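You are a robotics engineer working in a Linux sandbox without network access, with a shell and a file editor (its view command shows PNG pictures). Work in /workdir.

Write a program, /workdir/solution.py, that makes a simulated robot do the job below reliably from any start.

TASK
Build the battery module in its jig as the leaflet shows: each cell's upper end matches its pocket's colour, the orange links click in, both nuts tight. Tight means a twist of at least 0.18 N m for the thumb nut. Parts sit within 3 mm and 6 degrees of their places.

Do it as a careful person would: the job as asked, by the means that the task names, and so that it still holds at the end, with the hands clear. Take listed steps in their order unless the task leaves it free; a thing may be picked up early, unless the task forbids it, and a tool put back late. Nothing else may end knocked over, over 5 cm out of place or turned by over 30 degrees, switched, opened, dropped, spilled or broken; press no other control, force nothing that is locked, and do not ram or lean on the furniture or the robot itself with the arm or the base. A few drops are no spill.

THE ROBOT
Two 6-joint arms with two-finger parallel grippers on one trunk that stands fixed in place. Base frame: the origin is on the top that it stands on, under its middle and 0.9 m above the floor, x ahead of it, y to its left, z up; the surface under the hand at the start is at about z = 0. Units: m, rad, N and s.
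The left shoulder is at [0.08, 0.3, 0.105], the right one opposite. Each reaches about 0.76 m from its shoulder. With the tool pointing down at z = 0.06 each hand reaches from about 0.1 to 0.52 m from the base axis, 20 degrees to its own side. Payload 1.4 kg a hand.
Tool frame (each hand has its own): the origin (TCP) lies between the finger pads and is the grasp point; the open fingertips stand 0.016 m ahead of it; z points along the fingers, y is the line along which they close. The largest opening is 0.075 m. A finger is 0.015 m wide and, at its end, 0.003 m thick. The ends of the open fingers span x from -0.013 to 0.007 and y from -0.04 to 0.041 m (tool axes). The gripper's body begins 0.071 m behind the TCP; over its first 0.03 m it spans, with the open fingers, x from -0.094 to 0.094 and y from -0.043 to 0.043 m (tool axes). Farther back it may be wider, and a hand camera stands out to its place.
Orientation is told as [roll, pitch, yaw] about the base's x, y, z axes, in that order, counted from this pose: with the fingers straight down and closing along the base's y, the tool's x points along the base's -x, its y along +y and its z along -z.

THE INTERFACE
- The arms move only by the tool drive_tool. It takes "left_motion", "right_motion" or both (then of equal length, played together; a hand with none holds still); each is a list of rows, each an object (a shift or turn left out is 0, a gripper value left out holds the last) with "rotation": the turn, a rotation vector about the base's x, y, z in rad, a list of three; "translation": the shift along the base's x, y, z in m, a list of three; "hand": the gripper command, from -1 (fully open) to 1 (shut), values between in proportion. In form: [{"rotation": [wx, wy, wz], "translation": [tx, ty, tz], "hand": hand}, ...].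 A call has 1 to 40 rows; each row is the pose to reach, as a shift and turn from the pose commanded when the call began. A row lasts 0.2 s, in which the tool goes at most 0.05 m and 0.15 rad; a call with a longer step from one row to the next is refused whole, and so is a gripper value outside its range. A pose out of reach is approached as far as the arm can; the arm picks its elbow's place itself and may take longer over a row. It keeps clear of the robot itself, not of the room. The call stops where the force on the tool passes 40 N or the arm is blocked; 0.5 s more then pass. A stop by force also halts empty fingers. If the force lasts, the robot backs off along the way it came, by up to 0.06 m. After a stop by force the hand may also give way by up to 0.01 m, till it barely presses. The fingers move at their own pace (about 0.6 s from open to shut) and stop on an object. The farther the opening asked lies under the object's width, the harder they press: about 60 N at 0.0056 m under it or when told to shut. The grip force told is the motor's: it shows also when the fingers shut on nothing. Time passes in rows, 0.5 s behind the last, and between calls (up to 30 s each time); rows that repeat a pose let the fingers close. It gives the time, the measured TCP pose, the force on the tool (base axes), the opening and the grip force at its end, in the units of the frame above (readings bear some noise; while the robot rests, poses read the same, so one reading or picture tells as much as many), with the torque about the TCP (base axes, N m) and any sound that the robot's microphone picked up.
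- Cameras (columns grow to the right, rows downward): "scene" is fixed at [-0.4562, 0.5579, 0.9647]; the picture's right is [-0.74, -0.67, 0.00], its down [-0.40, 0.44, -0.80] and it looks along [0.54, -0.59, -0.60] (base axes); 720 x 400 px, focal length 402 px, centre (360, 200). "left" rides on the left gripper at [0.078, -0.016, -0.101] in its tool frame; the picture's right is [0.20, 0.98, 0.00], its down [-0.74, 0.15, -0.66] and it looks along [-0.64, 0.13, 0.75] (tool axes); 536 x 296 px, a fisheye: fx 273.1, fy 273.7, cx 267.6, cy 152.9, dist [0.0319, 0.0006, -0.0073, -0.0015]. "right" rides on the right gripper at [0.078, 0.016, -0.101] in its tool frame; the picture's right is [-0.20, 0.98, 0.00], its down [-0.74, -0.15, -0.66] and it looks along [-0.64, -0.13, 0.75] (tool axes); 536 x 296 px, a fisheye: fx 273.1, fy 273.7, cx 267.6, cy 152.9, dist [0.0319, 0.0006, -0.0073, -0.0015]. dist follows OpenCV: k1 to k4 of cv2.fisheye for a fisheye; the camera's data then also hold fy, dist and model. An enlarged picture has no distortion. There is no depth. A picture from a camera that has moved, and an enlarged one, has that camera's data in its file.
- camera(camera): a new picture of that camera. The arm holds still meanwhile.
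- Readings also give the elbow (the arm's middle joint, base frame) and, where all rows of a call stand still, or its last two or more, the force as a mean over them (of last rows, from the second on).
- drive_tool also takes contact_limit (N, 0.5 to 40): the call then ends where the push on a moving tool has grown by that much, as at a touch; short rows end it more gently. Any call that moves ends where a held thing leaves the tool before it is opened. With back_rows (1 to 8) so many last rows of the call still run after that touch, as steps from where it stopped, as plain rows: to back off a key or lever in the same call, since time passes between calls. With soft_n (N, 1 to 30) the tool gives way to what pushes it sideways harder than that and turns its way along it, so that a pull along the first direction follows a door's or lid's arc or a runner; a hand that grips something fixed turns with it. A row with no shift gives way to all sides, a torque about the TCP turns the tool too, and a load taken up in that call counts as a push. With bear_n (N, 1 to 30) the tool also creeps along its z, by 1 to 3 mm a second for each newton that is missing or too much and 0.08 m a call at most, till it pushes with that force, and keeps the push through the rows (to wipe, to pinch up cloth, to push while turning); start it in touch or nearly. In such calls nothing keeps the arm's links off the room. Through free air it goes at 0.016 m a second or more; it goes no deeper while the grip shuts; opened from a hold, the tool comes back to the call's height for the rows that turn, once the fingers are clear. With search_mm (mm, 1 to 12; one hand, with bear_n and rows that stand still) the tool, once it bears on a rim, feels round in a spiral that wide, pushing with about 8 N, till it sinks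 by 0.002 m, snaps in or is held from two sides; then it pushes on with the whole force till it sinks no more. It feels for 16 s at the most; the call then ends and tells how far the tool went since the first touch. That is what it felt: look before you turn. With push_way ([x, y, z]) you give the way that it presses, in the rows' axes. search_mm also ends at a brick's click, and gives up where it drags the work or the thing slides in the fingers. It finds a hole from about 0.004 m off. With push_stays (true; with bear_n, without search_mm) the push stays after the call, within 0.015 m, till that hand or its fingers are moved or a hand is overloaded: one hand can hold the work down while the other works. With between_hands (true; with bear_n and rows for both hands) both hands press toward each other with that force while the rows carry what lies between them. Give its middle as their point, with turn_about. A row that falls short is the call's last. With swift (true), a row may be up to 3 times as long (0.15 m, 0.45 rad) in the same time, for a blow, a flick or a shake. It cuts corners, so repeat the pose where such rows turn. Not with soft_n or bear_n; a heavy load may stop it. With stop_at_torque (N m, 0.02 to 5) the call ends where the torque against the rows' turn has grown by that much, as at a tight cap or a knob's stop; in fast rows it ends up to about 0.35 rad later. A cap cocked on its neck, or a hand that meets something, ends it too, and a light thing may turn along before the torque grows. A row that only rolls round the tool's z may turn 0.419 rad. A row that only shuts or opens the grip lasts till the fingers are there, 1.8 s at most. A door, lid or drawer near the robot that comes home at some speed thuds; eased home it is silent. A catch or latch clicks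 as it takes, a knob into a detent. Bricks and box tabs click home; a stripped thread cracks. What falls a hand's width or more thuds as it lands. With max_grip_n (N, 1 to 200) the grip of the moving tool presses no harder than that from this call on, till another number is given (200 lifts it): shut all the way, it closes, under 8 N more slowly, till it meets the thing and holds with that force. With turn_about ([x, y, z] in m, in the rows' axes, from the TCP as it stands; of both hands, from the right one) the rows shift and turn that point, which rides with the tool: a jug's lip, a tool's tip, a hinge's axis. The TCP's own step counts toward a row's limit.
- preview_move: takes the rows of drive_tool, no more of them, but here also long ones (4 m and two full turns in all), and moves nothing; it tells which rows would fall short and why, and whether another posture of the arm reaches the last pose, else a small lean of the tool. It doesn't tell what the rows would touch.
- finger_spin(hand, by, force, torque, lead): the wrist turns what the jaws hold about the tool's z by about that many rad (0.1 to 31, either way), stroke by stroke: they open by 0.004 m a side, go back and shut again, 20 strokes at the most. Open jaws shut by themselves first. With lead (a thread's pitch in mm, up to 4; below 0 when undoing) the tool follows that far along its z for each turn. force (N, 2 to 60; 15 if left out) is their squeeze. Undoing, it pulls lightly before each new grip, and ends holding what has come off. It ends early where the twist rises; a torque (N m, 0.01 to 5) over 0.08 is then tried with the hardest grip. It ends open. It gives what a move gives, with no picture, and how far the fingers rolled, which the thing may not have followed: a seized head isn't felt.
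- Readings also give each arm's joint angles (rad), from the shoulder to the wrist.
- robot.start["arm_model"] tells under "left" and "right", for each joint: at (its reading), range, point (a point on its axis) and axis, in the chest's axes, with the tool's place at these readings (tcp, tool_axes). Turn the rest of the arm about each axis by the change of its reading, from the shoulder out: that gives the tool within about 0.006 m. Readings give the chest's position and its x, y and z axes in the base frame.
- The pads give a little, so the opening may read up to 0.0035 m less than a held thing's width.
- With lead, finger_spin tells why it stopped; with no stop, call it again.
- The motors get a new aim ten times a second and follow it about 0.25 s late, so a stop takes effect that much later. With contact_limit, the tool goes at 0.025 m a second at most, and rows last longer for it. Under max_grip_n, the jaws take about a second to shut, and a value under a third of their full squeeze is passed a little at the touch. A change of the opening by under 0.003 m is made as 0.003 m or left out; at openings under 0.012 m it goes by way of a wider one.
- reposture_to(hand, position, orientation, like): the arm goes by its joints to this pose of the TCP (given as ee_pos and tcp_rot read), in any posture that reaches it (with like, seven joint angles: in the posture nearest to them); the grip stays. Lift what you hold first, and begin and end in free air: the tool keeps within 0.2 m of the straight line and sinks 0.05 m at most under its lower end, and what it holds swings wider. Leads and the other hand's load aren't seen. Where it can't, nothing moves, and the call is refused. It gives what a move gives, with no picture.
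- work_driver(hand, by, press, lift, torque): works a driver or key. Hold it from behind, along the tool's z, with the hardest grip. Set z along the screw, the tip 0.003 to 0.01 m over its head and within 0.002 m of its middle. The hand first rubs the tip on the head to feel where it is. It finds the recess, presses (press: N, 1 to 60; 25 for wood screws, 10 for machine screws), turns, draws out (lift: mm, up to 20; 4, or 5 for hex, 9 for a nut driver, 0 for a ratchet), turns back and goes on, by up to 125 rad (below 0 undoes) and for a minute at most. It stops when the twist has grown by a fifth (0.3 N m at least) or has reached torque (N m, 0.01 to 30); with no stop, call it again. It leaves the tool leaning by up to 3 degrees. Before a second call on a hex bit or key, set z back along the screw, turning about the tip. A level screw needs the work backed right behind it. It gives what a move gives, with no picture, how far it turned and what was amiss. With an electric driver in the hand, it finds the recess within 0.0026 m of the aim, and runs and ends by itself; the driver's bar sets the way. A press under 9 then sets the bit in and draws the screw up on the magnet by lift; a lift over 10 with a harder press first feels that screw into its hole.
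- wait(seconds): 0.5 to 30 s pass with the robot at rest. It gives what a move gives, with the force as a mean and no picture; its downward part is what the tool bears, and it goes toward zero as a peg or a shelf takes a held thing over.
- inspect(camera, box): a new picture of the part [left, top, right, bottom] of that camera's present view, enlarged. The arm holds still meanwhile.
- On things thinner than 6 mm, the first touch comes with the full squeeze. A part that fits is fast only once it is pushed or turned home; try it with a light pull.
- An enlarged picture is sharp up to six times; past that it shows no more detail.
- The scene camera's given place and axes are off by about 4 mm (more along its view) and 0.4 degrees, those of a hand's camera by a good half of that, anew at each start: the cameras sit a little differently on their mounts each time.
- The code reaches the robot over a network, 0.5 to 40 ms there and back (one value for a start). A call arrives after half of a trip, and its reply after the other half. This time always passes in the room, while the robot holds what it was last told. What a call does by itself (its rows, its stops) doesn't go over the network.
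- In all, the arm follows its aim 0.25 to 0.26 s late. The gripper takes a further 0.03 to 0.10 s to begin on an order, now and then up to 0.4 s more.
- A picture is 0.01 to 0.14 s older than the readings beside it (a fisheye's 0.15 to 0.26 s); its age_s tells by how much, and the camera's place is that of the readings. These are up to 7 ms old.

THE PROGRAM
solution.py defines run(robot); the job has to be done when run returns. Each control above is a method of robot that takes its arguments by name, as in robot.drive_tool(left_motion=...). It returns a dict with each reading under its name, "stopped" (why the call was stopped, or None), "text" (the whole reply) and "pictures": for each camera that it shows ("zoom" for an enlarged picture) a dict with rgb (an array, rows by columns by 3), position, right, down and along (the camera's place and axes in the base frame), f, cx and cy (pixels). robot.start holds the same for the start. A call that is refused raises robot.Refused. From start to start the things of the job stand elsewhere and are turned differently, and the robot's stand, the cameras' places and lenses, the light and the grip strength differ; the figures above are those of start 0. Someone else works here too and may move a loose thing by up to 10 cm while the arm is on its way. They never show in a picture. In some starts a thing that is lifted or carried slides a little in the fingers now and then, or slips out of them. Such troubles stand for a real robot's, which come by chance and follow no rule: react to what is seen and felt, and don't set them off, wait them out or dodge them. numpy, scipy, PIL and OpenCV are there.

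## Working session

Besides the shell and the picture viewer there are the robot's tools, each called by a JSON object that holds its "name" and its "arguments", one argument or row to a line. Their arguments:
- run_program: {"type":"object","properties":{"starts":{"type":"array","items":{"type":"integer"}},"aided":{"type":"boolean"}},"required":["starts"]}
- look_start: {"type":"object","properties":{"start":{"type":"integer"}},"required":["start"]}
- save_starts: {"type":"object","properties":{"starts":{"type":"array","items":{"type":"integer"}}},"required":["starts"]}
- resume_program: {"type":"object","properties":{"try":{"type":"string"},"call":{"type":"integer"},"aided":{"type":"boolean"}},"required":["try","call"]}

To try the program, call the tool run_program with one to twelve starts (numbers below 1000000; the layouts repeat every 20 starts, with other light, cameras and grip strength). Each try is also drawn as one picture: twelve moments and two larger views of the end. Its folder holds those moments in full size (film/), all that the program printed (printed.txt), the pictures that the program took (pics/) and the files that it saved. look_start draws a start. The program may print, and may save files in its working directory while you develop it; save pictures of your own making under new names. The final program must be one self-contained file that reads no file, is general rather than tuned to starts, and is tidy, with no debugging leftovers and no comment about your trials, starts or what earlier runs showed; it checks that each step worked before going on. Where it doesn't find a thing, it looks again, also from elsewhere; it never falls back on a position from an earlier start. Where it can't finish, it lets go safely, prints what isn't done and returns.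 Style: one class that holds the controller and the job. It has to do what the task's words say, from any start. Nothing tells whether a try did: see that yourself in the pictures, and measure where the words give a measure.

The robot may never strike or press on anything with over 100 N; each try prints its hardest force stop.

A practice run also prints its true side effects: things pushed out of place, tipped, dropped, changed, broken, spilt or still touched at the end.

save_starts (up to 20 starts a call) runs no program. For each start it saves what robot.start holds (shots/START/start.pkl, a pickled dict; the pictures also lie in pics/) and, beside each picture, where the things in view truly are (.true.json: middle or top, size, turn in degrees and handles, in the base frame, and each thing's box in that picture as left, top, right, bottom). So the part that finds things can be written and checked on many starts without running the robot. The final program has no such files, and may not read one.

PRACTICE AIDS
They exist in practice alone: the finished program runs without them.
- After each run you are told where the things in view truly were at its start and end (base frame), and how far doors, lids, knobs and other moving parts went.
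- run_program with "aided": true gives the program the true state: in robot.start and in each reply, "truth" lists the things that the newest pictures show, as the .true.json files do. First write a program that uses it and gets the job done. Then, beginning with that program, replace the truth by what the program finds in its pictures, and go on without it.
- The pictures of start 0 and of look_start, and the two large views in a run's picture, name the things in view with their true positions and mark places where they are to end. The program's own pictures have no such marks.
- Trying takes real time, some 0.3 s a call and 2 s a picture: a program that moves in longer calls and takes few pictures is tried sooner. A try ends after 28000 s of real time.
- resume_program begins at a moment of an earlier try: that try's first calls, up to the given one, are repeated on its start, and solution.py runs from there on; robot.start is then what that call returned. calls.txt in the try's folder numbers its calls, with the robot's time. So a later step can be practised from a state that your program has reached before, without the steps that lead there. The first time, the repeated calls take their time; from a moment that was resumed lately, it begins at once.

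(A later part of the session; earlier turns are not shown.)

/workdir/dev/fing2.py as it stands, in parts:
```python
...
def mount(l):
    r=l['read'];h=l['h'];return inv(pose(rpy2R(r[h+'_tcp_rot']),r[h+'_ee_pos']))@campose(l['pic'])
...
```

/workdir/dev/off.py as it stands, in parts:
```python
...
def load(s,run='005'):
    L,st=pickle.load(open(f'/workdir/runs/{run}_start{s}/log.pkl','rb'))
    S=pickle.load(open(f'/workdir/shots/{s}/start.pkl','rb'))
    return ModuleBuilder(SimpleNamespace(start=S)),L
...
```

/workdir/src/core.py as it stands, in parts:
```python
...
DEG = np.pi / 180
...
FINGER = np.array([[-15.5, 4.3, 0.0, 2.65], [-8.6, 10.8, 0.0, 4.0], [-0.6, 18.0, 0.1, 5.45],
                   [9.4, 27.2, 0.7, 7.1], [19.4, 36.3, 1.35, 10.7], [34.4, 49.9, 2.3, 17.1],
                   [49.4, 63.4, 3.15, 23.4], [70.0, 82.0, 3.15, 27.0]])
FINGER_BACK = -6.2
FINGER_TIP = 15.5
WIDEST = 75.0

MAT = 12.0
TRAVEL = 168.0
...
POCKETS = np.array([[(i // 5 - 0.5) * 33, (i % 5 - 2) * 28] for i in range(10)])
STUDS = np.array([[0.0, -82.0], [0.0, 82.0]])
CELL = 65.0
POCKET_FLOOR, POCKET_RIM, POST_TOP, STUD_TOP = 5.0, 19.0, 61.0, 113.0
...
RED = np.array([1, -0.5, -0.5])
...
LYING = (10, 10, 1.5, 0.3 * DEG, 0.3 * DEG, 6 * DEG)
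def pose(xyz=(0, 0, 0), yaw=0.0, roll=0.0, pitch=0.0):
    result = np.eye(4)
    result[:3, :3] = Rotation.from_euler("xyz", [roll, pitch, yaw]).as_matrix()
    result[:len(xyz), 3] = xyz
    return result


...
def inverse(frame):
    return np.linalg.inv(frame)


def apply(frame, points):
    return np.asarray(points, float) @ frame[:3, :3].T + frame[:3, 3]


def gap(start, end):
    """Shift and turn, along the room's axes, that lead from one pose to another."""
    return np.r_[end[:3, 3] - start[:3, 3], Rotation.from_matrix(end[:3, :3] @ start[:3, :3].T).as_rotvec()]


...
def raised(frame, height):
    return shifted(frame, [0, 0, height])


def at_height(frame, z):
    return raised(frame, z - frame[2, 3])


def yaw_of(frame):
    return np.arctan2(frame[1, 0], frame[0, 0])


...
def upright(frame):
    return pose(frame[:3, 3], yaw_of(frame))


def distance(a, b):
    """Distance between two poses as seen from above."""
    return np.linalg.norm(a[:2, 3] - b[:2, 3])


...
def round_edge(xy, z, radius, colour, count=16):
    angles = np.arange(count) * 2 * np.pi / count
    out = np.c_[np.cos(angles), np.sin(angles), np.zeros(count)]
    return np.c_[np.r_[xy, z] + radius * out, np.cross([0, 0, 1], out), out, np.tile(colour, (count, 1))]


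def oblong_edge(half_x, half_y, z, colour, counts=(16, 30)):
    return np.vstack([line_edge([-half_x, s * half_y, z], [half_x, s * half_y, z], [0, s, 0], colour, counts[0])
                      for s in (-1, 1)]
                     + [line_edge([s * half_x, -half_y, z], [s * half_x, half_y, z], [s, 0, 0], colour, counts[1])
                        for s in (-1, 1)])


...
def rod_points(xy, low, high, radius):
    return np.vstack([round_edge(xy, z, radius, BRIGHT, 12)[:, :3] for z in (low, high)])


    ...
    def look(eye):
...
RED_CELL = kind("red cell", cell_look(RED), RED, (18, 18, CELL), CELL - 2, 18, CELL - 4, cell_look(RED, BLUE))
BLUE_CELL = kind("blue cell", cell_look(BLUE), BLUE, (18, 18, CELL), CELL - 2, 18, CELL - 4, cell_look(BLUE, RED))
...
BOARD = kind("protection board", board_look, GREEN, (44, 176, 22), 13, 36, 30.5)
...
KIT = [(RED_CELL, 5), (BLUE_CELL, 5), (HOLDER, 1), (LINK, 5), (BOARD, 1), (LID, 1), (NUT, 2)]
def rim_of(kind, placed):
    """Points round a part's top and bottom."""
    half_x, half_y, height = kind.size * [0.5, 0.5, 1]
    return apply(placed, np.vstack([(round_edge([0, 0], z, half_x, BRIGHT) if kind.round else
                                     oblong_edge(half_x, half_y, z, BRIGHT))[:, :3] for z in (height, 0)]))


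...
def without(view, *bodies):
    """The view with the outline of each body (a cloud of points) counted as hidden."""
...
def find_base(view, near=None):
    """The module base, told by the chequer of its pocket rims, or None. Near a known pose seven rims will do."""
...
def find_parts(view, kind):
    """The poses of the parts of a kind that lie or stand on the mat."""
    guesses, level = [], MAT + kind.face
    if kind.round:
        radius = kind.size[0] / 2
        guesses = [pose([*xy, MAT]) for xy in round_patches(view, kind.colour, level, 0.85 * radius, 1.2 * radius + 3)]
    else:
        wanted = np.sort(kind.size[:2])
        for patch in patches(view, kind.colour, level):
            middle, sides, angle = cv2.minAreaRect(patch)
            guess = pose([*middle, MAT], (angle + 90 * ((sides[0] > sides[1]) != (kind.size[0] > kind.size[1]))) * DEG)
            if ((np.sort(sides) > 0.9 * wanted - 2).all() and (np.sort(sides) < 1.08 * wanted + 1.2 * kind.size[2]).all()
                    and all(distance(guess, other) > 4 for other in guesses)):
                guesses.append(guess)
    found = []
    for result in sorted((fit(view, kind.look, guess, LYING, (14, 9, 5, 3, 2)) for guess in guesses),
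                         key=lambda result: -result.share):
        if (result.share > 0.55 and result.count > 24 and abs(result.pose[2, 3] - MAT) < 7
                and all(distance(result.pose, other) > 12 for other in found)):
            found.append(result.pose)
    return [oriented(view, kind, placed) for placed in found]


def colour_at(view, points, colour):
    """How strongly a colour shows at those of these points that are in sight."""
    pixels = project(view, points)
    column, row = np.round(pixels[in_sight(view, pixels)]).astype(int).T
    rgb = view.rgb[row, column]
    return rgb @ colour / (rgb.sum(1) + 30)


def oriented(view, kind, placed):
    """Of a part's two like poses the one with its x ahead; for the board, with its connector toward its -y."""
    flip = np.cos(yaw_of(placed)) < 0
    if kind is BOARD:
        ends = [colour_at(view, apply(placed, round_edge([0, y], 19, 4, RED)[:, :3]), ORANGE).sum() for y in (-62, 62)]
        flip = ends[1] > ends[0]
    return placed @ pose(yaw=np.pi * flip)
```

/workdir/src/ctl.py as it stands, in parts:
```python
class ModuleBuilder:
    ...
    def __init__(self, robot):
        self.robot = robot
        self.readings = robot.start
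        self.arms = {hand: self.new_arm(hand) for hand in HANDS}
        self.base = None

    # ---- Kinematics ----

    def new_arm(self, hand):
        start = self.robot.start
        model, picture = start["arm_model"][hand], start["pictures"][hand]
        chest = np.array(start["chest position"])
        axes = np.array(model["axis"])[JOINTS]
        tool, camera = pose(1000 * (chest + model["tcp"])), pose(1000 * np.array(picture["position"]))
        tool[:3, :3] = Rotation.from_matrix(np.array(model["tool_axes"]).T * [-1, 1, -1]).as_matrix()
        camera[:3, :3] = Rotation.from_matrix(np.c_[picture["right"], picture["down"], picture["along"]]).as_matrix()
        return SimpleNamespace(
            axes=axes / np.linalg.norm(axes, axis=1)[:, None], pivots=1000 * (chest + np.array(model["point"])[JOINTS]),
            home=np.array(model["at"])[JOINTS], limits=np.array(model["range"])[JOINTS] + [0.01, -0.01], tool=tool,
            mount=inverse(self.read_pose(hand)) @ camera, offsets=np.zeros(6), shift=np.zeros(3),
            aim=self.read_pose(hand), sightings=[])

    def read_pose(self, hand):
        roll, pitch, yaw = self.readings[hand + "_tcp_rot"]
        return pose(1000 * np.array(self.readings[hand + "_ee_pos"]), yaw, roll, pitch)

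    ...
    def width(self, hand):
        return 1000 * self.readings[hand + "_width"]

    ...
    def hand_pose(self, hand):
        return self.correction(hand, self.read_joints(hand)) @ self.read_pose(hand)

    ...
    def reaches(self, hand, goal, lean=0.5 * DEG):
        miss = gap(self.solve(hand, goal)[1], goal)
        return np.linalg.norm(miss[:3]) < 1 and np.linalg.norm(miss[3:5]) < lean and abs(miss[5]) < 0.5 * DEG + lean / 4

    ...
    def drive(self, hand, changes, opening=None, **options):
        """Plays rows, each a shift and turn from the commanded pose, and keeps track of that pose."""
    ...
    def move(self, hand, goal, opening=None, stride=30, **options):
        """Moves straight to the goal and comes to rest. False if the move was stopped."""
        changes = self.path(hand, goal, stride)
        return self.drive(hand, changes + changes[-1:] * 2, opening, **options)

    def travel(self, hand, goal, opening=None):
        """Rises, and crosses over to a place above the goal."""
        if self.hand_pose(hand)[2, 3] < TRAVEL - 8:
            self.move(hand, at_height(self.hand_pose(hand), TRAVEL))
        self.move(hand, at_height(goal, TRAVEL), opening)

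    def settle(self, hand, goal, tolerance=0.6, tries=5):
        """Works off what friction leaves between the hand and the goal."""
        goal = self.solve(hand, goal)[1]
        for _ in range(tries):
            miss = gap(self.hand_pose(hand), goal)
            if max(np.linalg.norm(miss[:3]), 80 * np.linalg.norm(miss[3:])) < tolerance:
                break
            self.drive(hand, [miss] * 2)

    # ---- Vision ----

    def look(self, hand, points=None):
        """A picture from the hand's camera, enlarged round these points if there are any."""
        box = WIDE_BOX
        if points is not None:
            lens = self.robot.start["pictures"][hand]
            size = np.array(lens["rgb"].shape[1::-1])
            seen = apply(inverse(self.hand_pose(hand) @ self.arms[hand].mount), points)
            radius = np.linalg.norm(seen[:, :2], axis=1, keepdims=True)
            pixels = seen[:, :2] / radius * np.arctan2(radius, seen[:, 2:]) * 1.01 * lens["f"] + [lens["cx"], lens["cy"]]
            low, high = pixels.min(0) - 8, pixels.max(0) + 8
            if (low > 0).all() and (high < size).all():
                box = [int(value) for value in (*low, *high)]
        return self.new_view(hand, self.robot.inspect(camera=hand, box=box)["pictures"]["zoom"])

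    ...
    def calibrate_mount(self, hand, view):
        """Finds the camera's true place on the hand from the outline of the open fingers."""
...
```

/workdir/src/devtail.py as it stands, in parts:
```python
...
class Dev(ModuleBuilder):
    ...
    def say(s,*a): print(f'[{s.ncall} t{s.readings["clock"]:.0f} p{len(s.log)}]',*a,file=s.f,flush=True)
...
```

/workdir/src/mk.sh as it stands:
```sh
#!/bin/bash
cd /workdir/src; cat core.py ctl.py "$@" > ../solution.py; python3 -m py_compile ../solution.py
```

```bash
cd /workdir/src; python3 - <<'E'
s=open('core.py').read()
s=s.replace('''                and all(distance(result.pose, other) > 12 for other in found)):''','''                and all(distance(result.pose, other) > 12 for other in found) and coloured(view, kind, result.pose)):''')
s=s.replace('''def oriented(''','''def coloured(view, kind, placed):
    """Whether a part at this pose shows its colour, near the edge of its face."""
    half_x, half_y = kind.size[:2] / 2 - 2.2
    top = max(kind.face, kind.size[2] * (kind is not BOARD))
    points = round_edge([0, 0], top, half_x, RED) if kind.round else oblong_edge(half_x, half_y, top, RED)
    strength = colour_at(view, apply(placed, points[:, :3]), kind.colour)
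    return len(strength) > 5 and np.median(strength) > 0.075


def oriented(''')
open('core.py','w').write(s)
s=open('ctl.py').read()
s=s.replace('''        self.base = None
''','''        self.base = None
        self.main, self.helper = HANDS
        self.loose, self.fitted = [], []
''')
s=s.replace('''aim=self.read_pose(hand), sightings=[])''','''aim=self.read_pose(hand), sightings=[], held=None, side=1 if hand == "left" else -1,
            lens=(picture["f"], [picture["cx"], picture["cy"]], picture["rgb"].shape[1::-1]))''')
s=s.replace('''            lens = self.robot.start["pictures"][hand]
            size = np.array(lens["rgb"].shape[1::-1])
''','''            focal, centre, size = self.arms[hand].lens
''').replace('''lens["f"] + [lens["cx"], lens["cy"]]''','focal + centre')
a=s.index('    def travel(');b=s.index('    def settle(')
s=s[:a]+'''    def travel(self, hand, goal, opening=None):
        """Rises clear of all that stands on the way, crosses over, and stops above the goal."""
        start, held = self.hand_pose(hand), self.arms[hand].held
        hang, radius = FINGER_TIP, 95
        if held:
            corners = rim_of(held.kind, held.relative)
            hang, radius = max(hang, -corners[:, 2].min()), max(60, np.linalg.norm(corners[:, :2], axis=1).max() + 15)
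        points = self.obstacles()
        way = goal[:2, 3] - start[:2, 3]
        share = np.clip((points[:, :2] - start[:2, 3]) @ way / (way @ way + 1e-6), 0, 1)
        near = np.linalg.norm(points[:, :2] - start[:2, 3] - share[:, None] * way, axis=1) < radius
        height = max(points[near, 2].max(initial=MAT + 20) + hang + 15, goal[2, 3])
        if start[2, 3] < height - 4:
            self.move(hand, at_height(start, height))
        self.move(hand, at_height(goal, height), opening)

    def grip(self, hand, opening, **options):
        self.drive(hand, [np.zeros(6)] * 2, opening, **options)

'''+s[b:]
open('ctl.py','w').write(s)
E
cat > job.py <<'E'

    # ---- Finding things ----

    def viewpoint(self, hand, xy, yaw, ahead, height=TRAVEL):
        """The pose from which the camera has this place so far ahead of it."""
        camera = self.arms[hand].mount[:2, 3]
        return pose([*xy, height], yaw) @ pose(-camera - [ahead, 0])

    def inward_yaw(self, hand):
        """The yaw at which a hand's camera looks toward the other hand's side."""
        return -self.arms[hand].side * np.pi / 2

    def park(self, hand):
        self.travel(hand, pose([250, self.arms[hand].side * 300, TRAVEL], self.inward_yaw(hand) / 2))

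    def prepare(self):
        """Calibrates the cameras, finds the module base, and calibrates both arms on it."""
        for hand in HANDS:
            self.move(hand, at_height(self.hand_pose(hand), TRAVEL), WIDEST)
            for x in (250, 200, 300):
                self.move(hand, pose([x, self.arms[hand].side * 300, TRAVEL]))
                if self.calibrate_mount(hand, self.look(hand)):
                    break
            else:
                raise RuntimeError(f"the {hand} camera does not show its fingers")
        for hand, place in ((hand, [x, self.arms[hand].side * y, TRAVEL])
                            for x in (260, 320, 200) for hand in HANDS for y in (200, 120, 40, 280, 360)):
            self.move(hand, pose(place))
            self.base = find_base(self.look(hand))
            if self.base is not None:
                break
            if abs(place[1]) == 360:
                self.park(hand)
        else:
            raise RuntimeError("the module base was not found")
        self.main, self.helper = HANDS if self.base[1, 3] > 0 else HANDS[::-1]
        self.sight_base(self.main, [(0, 70), (0.45, 110), (-0.45, 60), (-1, 60), (-1.2, 150), (-0.7, 170)])
        self.sight_base(self.helper, [(-1, 220), (-1.2, 215), (-0.85, 200), (-1.1, 190), (-0.75, 225)])

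    def sight_base(self, hand, stands):
        """Calibrates an arm from several stands, each a yaw in quarter turns and a distance."""
        for quarters, ahead in stands:
            self.move(hand, self.viewpoint(hand, self.base[:2, 3], -quarters * self.inward_yaw(hand), ahead))
            view = self.look(hand, apply(self.base, np.vstack([rod_points(xy, 15, POST_TOP, 35) for xy in STUDS])))
            base = find_base(view, self.base)
            if base is not None:
                self.calibrate_arm(hand, view, base)
        self.park(hand)
        if len(self.arms[hand].sightings) < 2:
            raise RuntimeError(f"the {hand} camera does not see the module base well enough")

    def on_module(self, placed):
        x, y, _ = apply(inverse(self.base), placed[:3, 3])
        return abs(x) < 42 and abs(y) < 108

    def notice(self, view, kinds):
        """Enters the loose parts of these kinds that a picture shows, and gives them."""
        seen = []
        for kind in kinds:
            for placed in find_parts(view, kind):
                if not self.on_module(placed) and distance(placed, view.camera) < 220:
                    known = [part for part in self.loose if part.kind is kind and distance(part.pose, placed) < 14]
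                    part = known[0] if known else SimpleNamespace(kind=kind)
                    part.pose = placed
                    self.loose += [] if known else [part]
                    seen.append(part)
        return seen

    def lying(self, kind):
        return [part for part in self.loose if part.kind is kind]

    def missing(self):
        return [kind for kind, count in KIT
                if len(self.lying(kind)) + sum(part.kind is kind for part in self.fitted) < count]

    def survey(self, enough):
        """Looks over the bench, stand by stand, until enough is found."""
        for stands in ([(270, 330, 0), (360, 330, 1), (340, 130, 1)], [(260, 40, 0), (280, 200, 0), (330, 260, 0.5)],
                       [(210, 150, 0), (210, 380, 0), (300, 440, 0.5), (370, 230, 1), (340, 40, 0.7), (280, 250, 1)]):
            for hand in (self.main, self.helper):
                if enough() or self.arms[hand].held:
                    continue
                for x, y, quarters in stands:
                    self.travel(hand, pose([x, self.arms[hand].side * y, TRAVEL], quarters * self.inward_yaw(hand)), WIDEST)
                    self.notice(self.look(hand), [kind for kind, _ in KIT])
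                    if enough():
                        break
                self.park(hand)
        return enough()

    # ---- Planning ----

    def obstacles(self, skip=None):
        """Points on the upper edges of all that is known to stand on the bench."""
        points = [rim_of(part.kind, part.pose) for part in self.loose + self.fitted if part is not skip]
        module = [oblong_edge(40, 106, POCKET_RIM, RED)[:, :3]]
        module += [round_edge(xy, z, radius, RED)[:, :3] for xy in STUDS for z, radius in ((POST_TOP, 9), (STUD_TOP, 3))]
        return np.vstack(points + [apply(self.base, np.vstack(module))])

    def clearance(self, frame, span, opening, skip=None):
        """The least gap between the things around and a hand that comes down open and shuts on a span."""
        x, y, z = apply(inverse(frame), self.obstacles(skip)).T
        front, outer = (np.interp(z, FINGER[:, 0], FINGER[:, column]) for column in (1, 3))
        body = z > 64
        off_x = np.maximum(np.where(body, -94, FINGER_BACK) - x, x - np.where(body, 94, front))
        off_y = np.maximum(np.where(body, -1, span / 2) - np.abs(y), np.abs(y) - np.where(body, 43, opening / 2 + outer))
        return np.max([off_x, off_y, -FINGER_TIP - z], axis=0).min()

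    def plan_grip(self, hand, kind, placed, opening, skip=None):
        """The hand's pose for holding a part that stands here, clear of its neighbours, or None."""
        options = []
        for turn in np.arange(24) * 15 * DEG if kind.round else (-np.pi / 2, np.pi / 2):
            frame = upright(placed @ pose([0, 0, kind.grip], turn))
            room = self.clearance(frame, kind.span, opening, skip)
            options.append((min(room, 5) - abs(yaw_of(frame) - self.inward_yaw(hand)), frame))
        for _, frame in sorted(options, key=lambda option: -option[0]):
            if self.reaches(hand, frame) and self.reaches(hand, raised(frame, 30), 3 * DEG):
                return frame
        return None

    def overhead(self, hand, frame):
        """The highest pose above this one, up to the travel height, in which the hand hardly leans."""
        for height in np.arange(TRAVEL, frame[2, 3] + 45, -12):
            if self.reaches(hand, at_height(frame, height), 4 * DEG):
                return at_height(frame, height)
        return raised(frame, 45)

    # ---- Taking and holding ----

    def track(self, hand, part):
        """Looks whether a loose part is still about where it was, and sharpens its pose."""
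        found = fit(self.look(hand), part.kind.look, part.pose, LYING)
        if found.share > 0.5:
            part.pose = found.pose
        return found.share > 0.5

    def take(self, hand, part):
        """Takes a loose part. False if it is no longer there or did not come along."""
        kind, opening = part.kind, min(WIDEST, part.kind.span + 14)
        frame = self.plan_grip(hand, kind, part.pose, opening, part)
        self.travel(hand, self.overhead(hand, frame), WIDEST)
        self.move(hand, self.overhead(hand, frame))
        seen = self.notice(self.look(hand), [kind for kind, _ in KIT])
        if not any(other is part for other in seen) and not self.track(hand, part):
            return self.forget(part)
        relative = inverse(upright(part.pose)) @ self.plan_grip(hand, kind, part.pose, opening, part)
        for height in (kind.size[2] - kind.grip + FINGER_TIP + 8, 0):
            self.move(hand, raised(upright(part.pose) @ relative, height), opening, 15)
            self.settle(hand, raised(upright(part.pose) @ relative, height), 1.2, 2)
            if not self.track(hand, part):
                self.move(hand, self.overhead(hand, frame))
                return self.forget(part)
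        self.settle(hand, upright(part.pose) @ relative, 0.8, 3)
        self.grip(hand, 0, max_grip_n=GRIP_FORCE)
        frame = self.hand_pose(hand)
        if abs(self.width(hand) - kind.span) > 5:
            self.grip(hand, opening)
            self.move(hand, self.overhead(hand, frame))
            return False
        self.forget(part)
        relative = inverse(frame) @ part.pose
        relative[1, 3] = 0
        if kind.round:
            relative = relative @ pose(yaw=-yaw_of(relative))
        self.arms[hand].held = SimpleNamespace(kind=kind, relative=relative)
        self.move(hand, raised(upright(frame), 30), stride=10)
        return self.holding(hand)

    def forget(self, part):
        self.loose = [other for other in self.loose if other is not part]
        return False

    def holding(self, hand):
        """Whether the part is still between the fingers."""
        arm = self.arms[hand]
        if arm.held and self.width(hand) < arm.held.kind.span - 6:
            arm.held = None
        return arm.held is not None

    def gauge(self, hand, view):
        """Measures how the held part sits in the fingers. False if it does not show there."""
        held = self.arms[hand].held
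        freedom = (4, 4, 4, 5 * DEG, 5 * DEG, 0.01 if held.kind.round else 3 * DEG)
        for guesses in ([np.eye(4)], [pose([0, 0, z], pitch=pitch * DEG) for z in (0, -6, -12) for pitch in (-14, -7, 0, 7, 14)]):
            best = max((fit(view, held.kind.held_look, view.hand @ guess @ held.relative, freedom) for guess in guesses),
                       key=lambda found: found.count)
            if best.share > 0.7:
                break
        if best.share > 0.5:
            held.relative = inverse(view.hand) @ best.pose
        return best.share > 0.5

    def release(self, hand, rise=30):
        """Lets go of the held part and lifts the fingers off it."""
        arm = self.arms[hand]
        self.grip(hand, arm.held.kind.span + 7)
        arm.held = None
        self.move(hand, raised(self.hand_pose(hand), rise), stride=10)

    def fetch(self, kind):
        """Gets a part of this kind into the main hand."""
        for _ in range(8):
            if not self.lying(kind) and not self.survey(lambda: self.lying(kind)):
                break
            part = min(self.lying(kind), key=lambda part: distance(part.pose, self.base))
            if self.take(self.main, part):
                return
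        raise RuntimeError(f"no {kind.name} could be taken")

    # ---- The cells ----

    def refine_base(self, view):
        """Sharpens the base's pose from what shows of its pocket rims and posts."""
        bodies = [apply(self.base, rod_points(xy, POST_TOP, STUD_TOP, 3)) for xy in STUDS]
        bodies += [apply(part.pose, rod_points([0, 0], POCKET_RIM - POCKET_FLOOR, CELL, 9)) for part in self.fitted]
        held = self.arms[self.main].held
        bodies += [rim_of(held.kind, view.hand @ held.relative)] if held else []
        found = fit(without(view, *bodies), base_look, self.base, (3, 3, 1.5, 0.3 * DEG, 0.3 * DEG, 1 * DEG), (8, 5, 3, 2))
        if found.count > 30 and found.share > 0.5:
            self.base = found.pose

    def insert_cell(self, index):
        """Puts the held cell into a pocket. False if it was lost on the way."""
        hand = self.main
        held = self.arms[hand].held
        seat = pose([*POCKETS[index], POCKET_FLOOR])
        yaw = yaw_of(self.plan_grip(hand, held.kind, self.base @ seat, held.kind.span + 7))

        def goal(height):
            return raised(pose((self.base @ seat)[:3, 3], yaw), height) @ inverse(held.relative)

        self.travel(hand, goal(CELL + 12))
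        for height in (CELL + 12, 22, 19, 19, 19, 19):
            if not self.holding(hand):
                return False
            self.move(hand, goal(height), stride=15)
            self.settle(hand, goal(height), 0.8, 3)
            view = self.look(hand)
            if not self.gauge(hand, view):
                raise RuntimeError("the held cell does not show in the picture")
            self.refine_base(view)
            if height < CELL and distance(view.hand @ held.relative, self.base @ seat) < 1.2:
                self.move(hand, goal(-1.5), stride=5)
                if self.holding(hand) and (self.hand_pose(hand) @ held.relative - self.base @ seat)[2, 3] < 4:
                    self.release(hand)
                    self.fitted.append(SimpleNamespace(kind=held.kind, pose=self.base @ seat))
                    return True
        raise RuntimeError("a cell does not go into its pocket")

    def fit_cells(self):
        for index in (0, 2, 4, 6, 8, 1, 3, 5, 7, 9):
            while True:
                self.fetch((RED_CELL, BLUE_CELL)[index % 2])
                if self.insert_cell(index):
                    break
E
sed -i 's/^WIDEST = 75.0/WIDEST = 75.0\nGRIP_FORCE = 30/' core.py
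cat >> devtail.py <<'E'
    def checkpoint(s,name):
        def enc(p): return None if p is None else dict(vars(p),kind=p.kind.name)
        st=dict(arms={h:dict(vars(a),held=enc(a.held)) for h,a in s.arms.items()},base=s.base,loose=[enc(p) for p in s.loose],fitted=[enc(p) for p in s.fitted],ncall=s.ncall,
                rest={k:v for k,v in vars(s).items() if k in('main','helper','taught')})
        pickle.dump(st,open(f'ck_{name}.pkl','wb'));s.say('CHECKPOINT',name)
    def restore(s,path):
        st=pickle.load(open(path,'rb'));K={k.name:k for k,_ in KIT}
        def dec(p): return None if p is None else SimpleNamespace(**dict(p,kind=K[p['kind']]))
        s.arms={h:SimpleNamespace(**dict(a,held=dec(a['held']))) for h,a in st['arms'].items()};s.base=st['base'];s.loose=[dec(p) for p in st['loose']];s.fitted=[dec(p) for p in st['fitted']];s.ncall=st['ncall'];vars(s).update(st['rest'])
    def new_arm(s,hand):
        return None if RESUME else super().new_arm(hand)
    def calibrate_arm(s,h,v,T):
        super().calibrate_arm(h,v,T);a=s.arms[h];r=s.last_misses[:-12].reshape(-1,6)*[1,1,.7,.25,.25,.6]
        s.say('cal',h,a.offsets/DEG,a.shift,s.base[:2,3],'rms',np.sqrt((r**2).mean(0)))
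    def notice(s,v,kinds):
        seen=super().notice(v,kinds);s.say('noticed',' '.join(f'{p.kind.name.split()[0][:3]}({p.pose[0,3]:.0f},{p.pose[1,3]:.0f},{p.pose[2,3]-MAT:.0f})' for p in seen));return seen
def _wrap(name):
    def w(s,*a,**k):
        old=s.tag;s.tag=name;s.say('>>',name,*[getattr(getattr(x,'kind',x),'name',x) for x in a if not callable(x) and not isinstance(x,np.ndarray)])
        r=getattr(ModuleBuilder,name)(s,*a,**k);s.say('<<',name,r if isinstance(r,(bool,np.bool_)) else '');s.tag=old;return r
    setattr(Dev,name,w)
for _n in 'prepare survey take insert_cell relay thread_plate insert_link start_nut tighten_nut set_down press_link'.split():
    if hasattr(ModuleBuilder,_n):_wrap(_n)
_fit=fit;DEV=[None]
def fit(view,look,guess,freedom,*a):
    r=_fit(view,look,guess,freedom,*a);import sys
    who=sys._getframe(1).f_code.co_name
    if who=='<genexpr>':who=sys._getframe(2).f_code.co_name
    if DEV[0] and who not in('find_parts','calibrate_mount'):
        d=gap(guess,r.pose);DEV[0].say('  fit',who,r.count,round(r.share,2),'d',d[:3].round(1),(d[3:]/DEG).round(1));DEV[0].fits.append((len(DEV[0].log)-1,who,apply(r.pose,look(apply(inverse(r.pose),view.camera[:3,3]))[:,:3]).astype(np.float32)))
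    return r
RESUME=None
def devrun(robot,steps):
    b=Dev(robot);b.fits=[];DEV[0]=b;t=time.process_time()
    if RESUME:b.restore('/workdir/runs/'+RESUME)
    try:steps(b)
    except Exception:print(traceback.format_exc()[-700:]);b.say(traceback.format_exc())
    pickle.dump((b.fits,b.moves),open('fits.pkl','wb'));print('cpu',round(time.process_time()-t),'pics',len(b.log))
E
cat > x2.py <<'E'
def run(robot):
    def steps(b):
        b.prepare();b.survey(lambda:not b.missing());print('missing',[k.name for k in b.missing()],len(b.loose));b.checkpoint('survey')
        b.fit_cells();b.checkpoint('cells')
    devrun(robot,steps)
E
./mk.sh job.py devtail.py x2.py
```

```text
(no output)
```

{"name": "run_program", "arguments": {
  "starts": [2]
}}

```text
start 2: the program ran to its end; ended at 395 s after 313 calls; force stops 0; side effects: none; picture: runs/008_start2/film.png
truly, at the start (base frame, m): module cell middle [0.284, 0.401, 0.045], turned -90.0 degrees; module cell middle [0.284, 0.329, 0.045], turned -90.0 degrees; module cell middle [0.284, 0.365, 0.045], turned -90.0 degrees; module cell middle [0.284, 0.293, 0.045], turned -90.0 degrees; module cell middle [0.284, 0.257, 0.045], turned -90.0 degrees; module cell middle [0.328, 0.401, 0.045], turned -90.0 degrees; module cell middle [0.328, 0.329, 0.045], turned -90.0 degrees; module cell middle [0.328, 0.365, 0.045], turned -90.0 degrees; module cell middle [0.328, 0.293, 0.045], turned -90.0 degrees; module cell middle [0.328, 0.257, 0.045], turned -90.0 degrees; upper cell holder middle [0.356, 0.127, 0.018], turned -90.0 degrees; protection board middle [0.386, 0.329, 0.023], turned -90.0 degrees; module lid middle [0.382, -0.214, 0.026], turned -90.0 degrees; cell link middle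 [0.286, -0.132, 0.019], turned -90.0 degrees; cell link middle [0.286, -0.17, 0.019], turned -90.0 degrees; cell link middle [0.286, -0.208, 0.019], turned -90.0 degrees
truly, at the end (base frame, m): module cell middle [0.272, 0.155, 0.05], turned -73.0 degrees; module cell middle [0.273, 0.071, 0.05], turned -119.0 degrees; module cell middle [0.272, 0.099, 0.05], turned -46.0 degrees; module cell middle [0.24, 0.155, 0.05], turned -92.0 degrees; module cell middle [0.239, 0.071, 0.05], turned -90.0 degrees; module cell middle [0.272, 0.183, 0.05], turned -88.0 degrees; module cell middle [0.24, 0.183, 0.05], turned -91.0 degrees; module cell middle [0.273, 0.127, 0.05], turned -90.0 degrees; module cell middle [0.24, 0.127, 0.05], turned -87.0 degrees; module cell middle [0.239, 0.098, 0.05], turned 0.0 degrees; upper cell holder middle [0.356, 0.127, 0.018], turned -90.0 degrees; protection board middle [0.386, 0.329, 0.023], turned -90.0 degrees; module lid middle [0.382, -0.214, 0.026], turned -90.0 degrees; cell link middle [0.286, -0.132, 0.019], turned -90.0 degrees; cell link middle [0.286, -0.17, 0.019], turned -90.0 degrees; cell link middle [0.286, -0.208, 0.019], turned -90.0 degrees
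missing [] 21
cpu 15 pics 72
```

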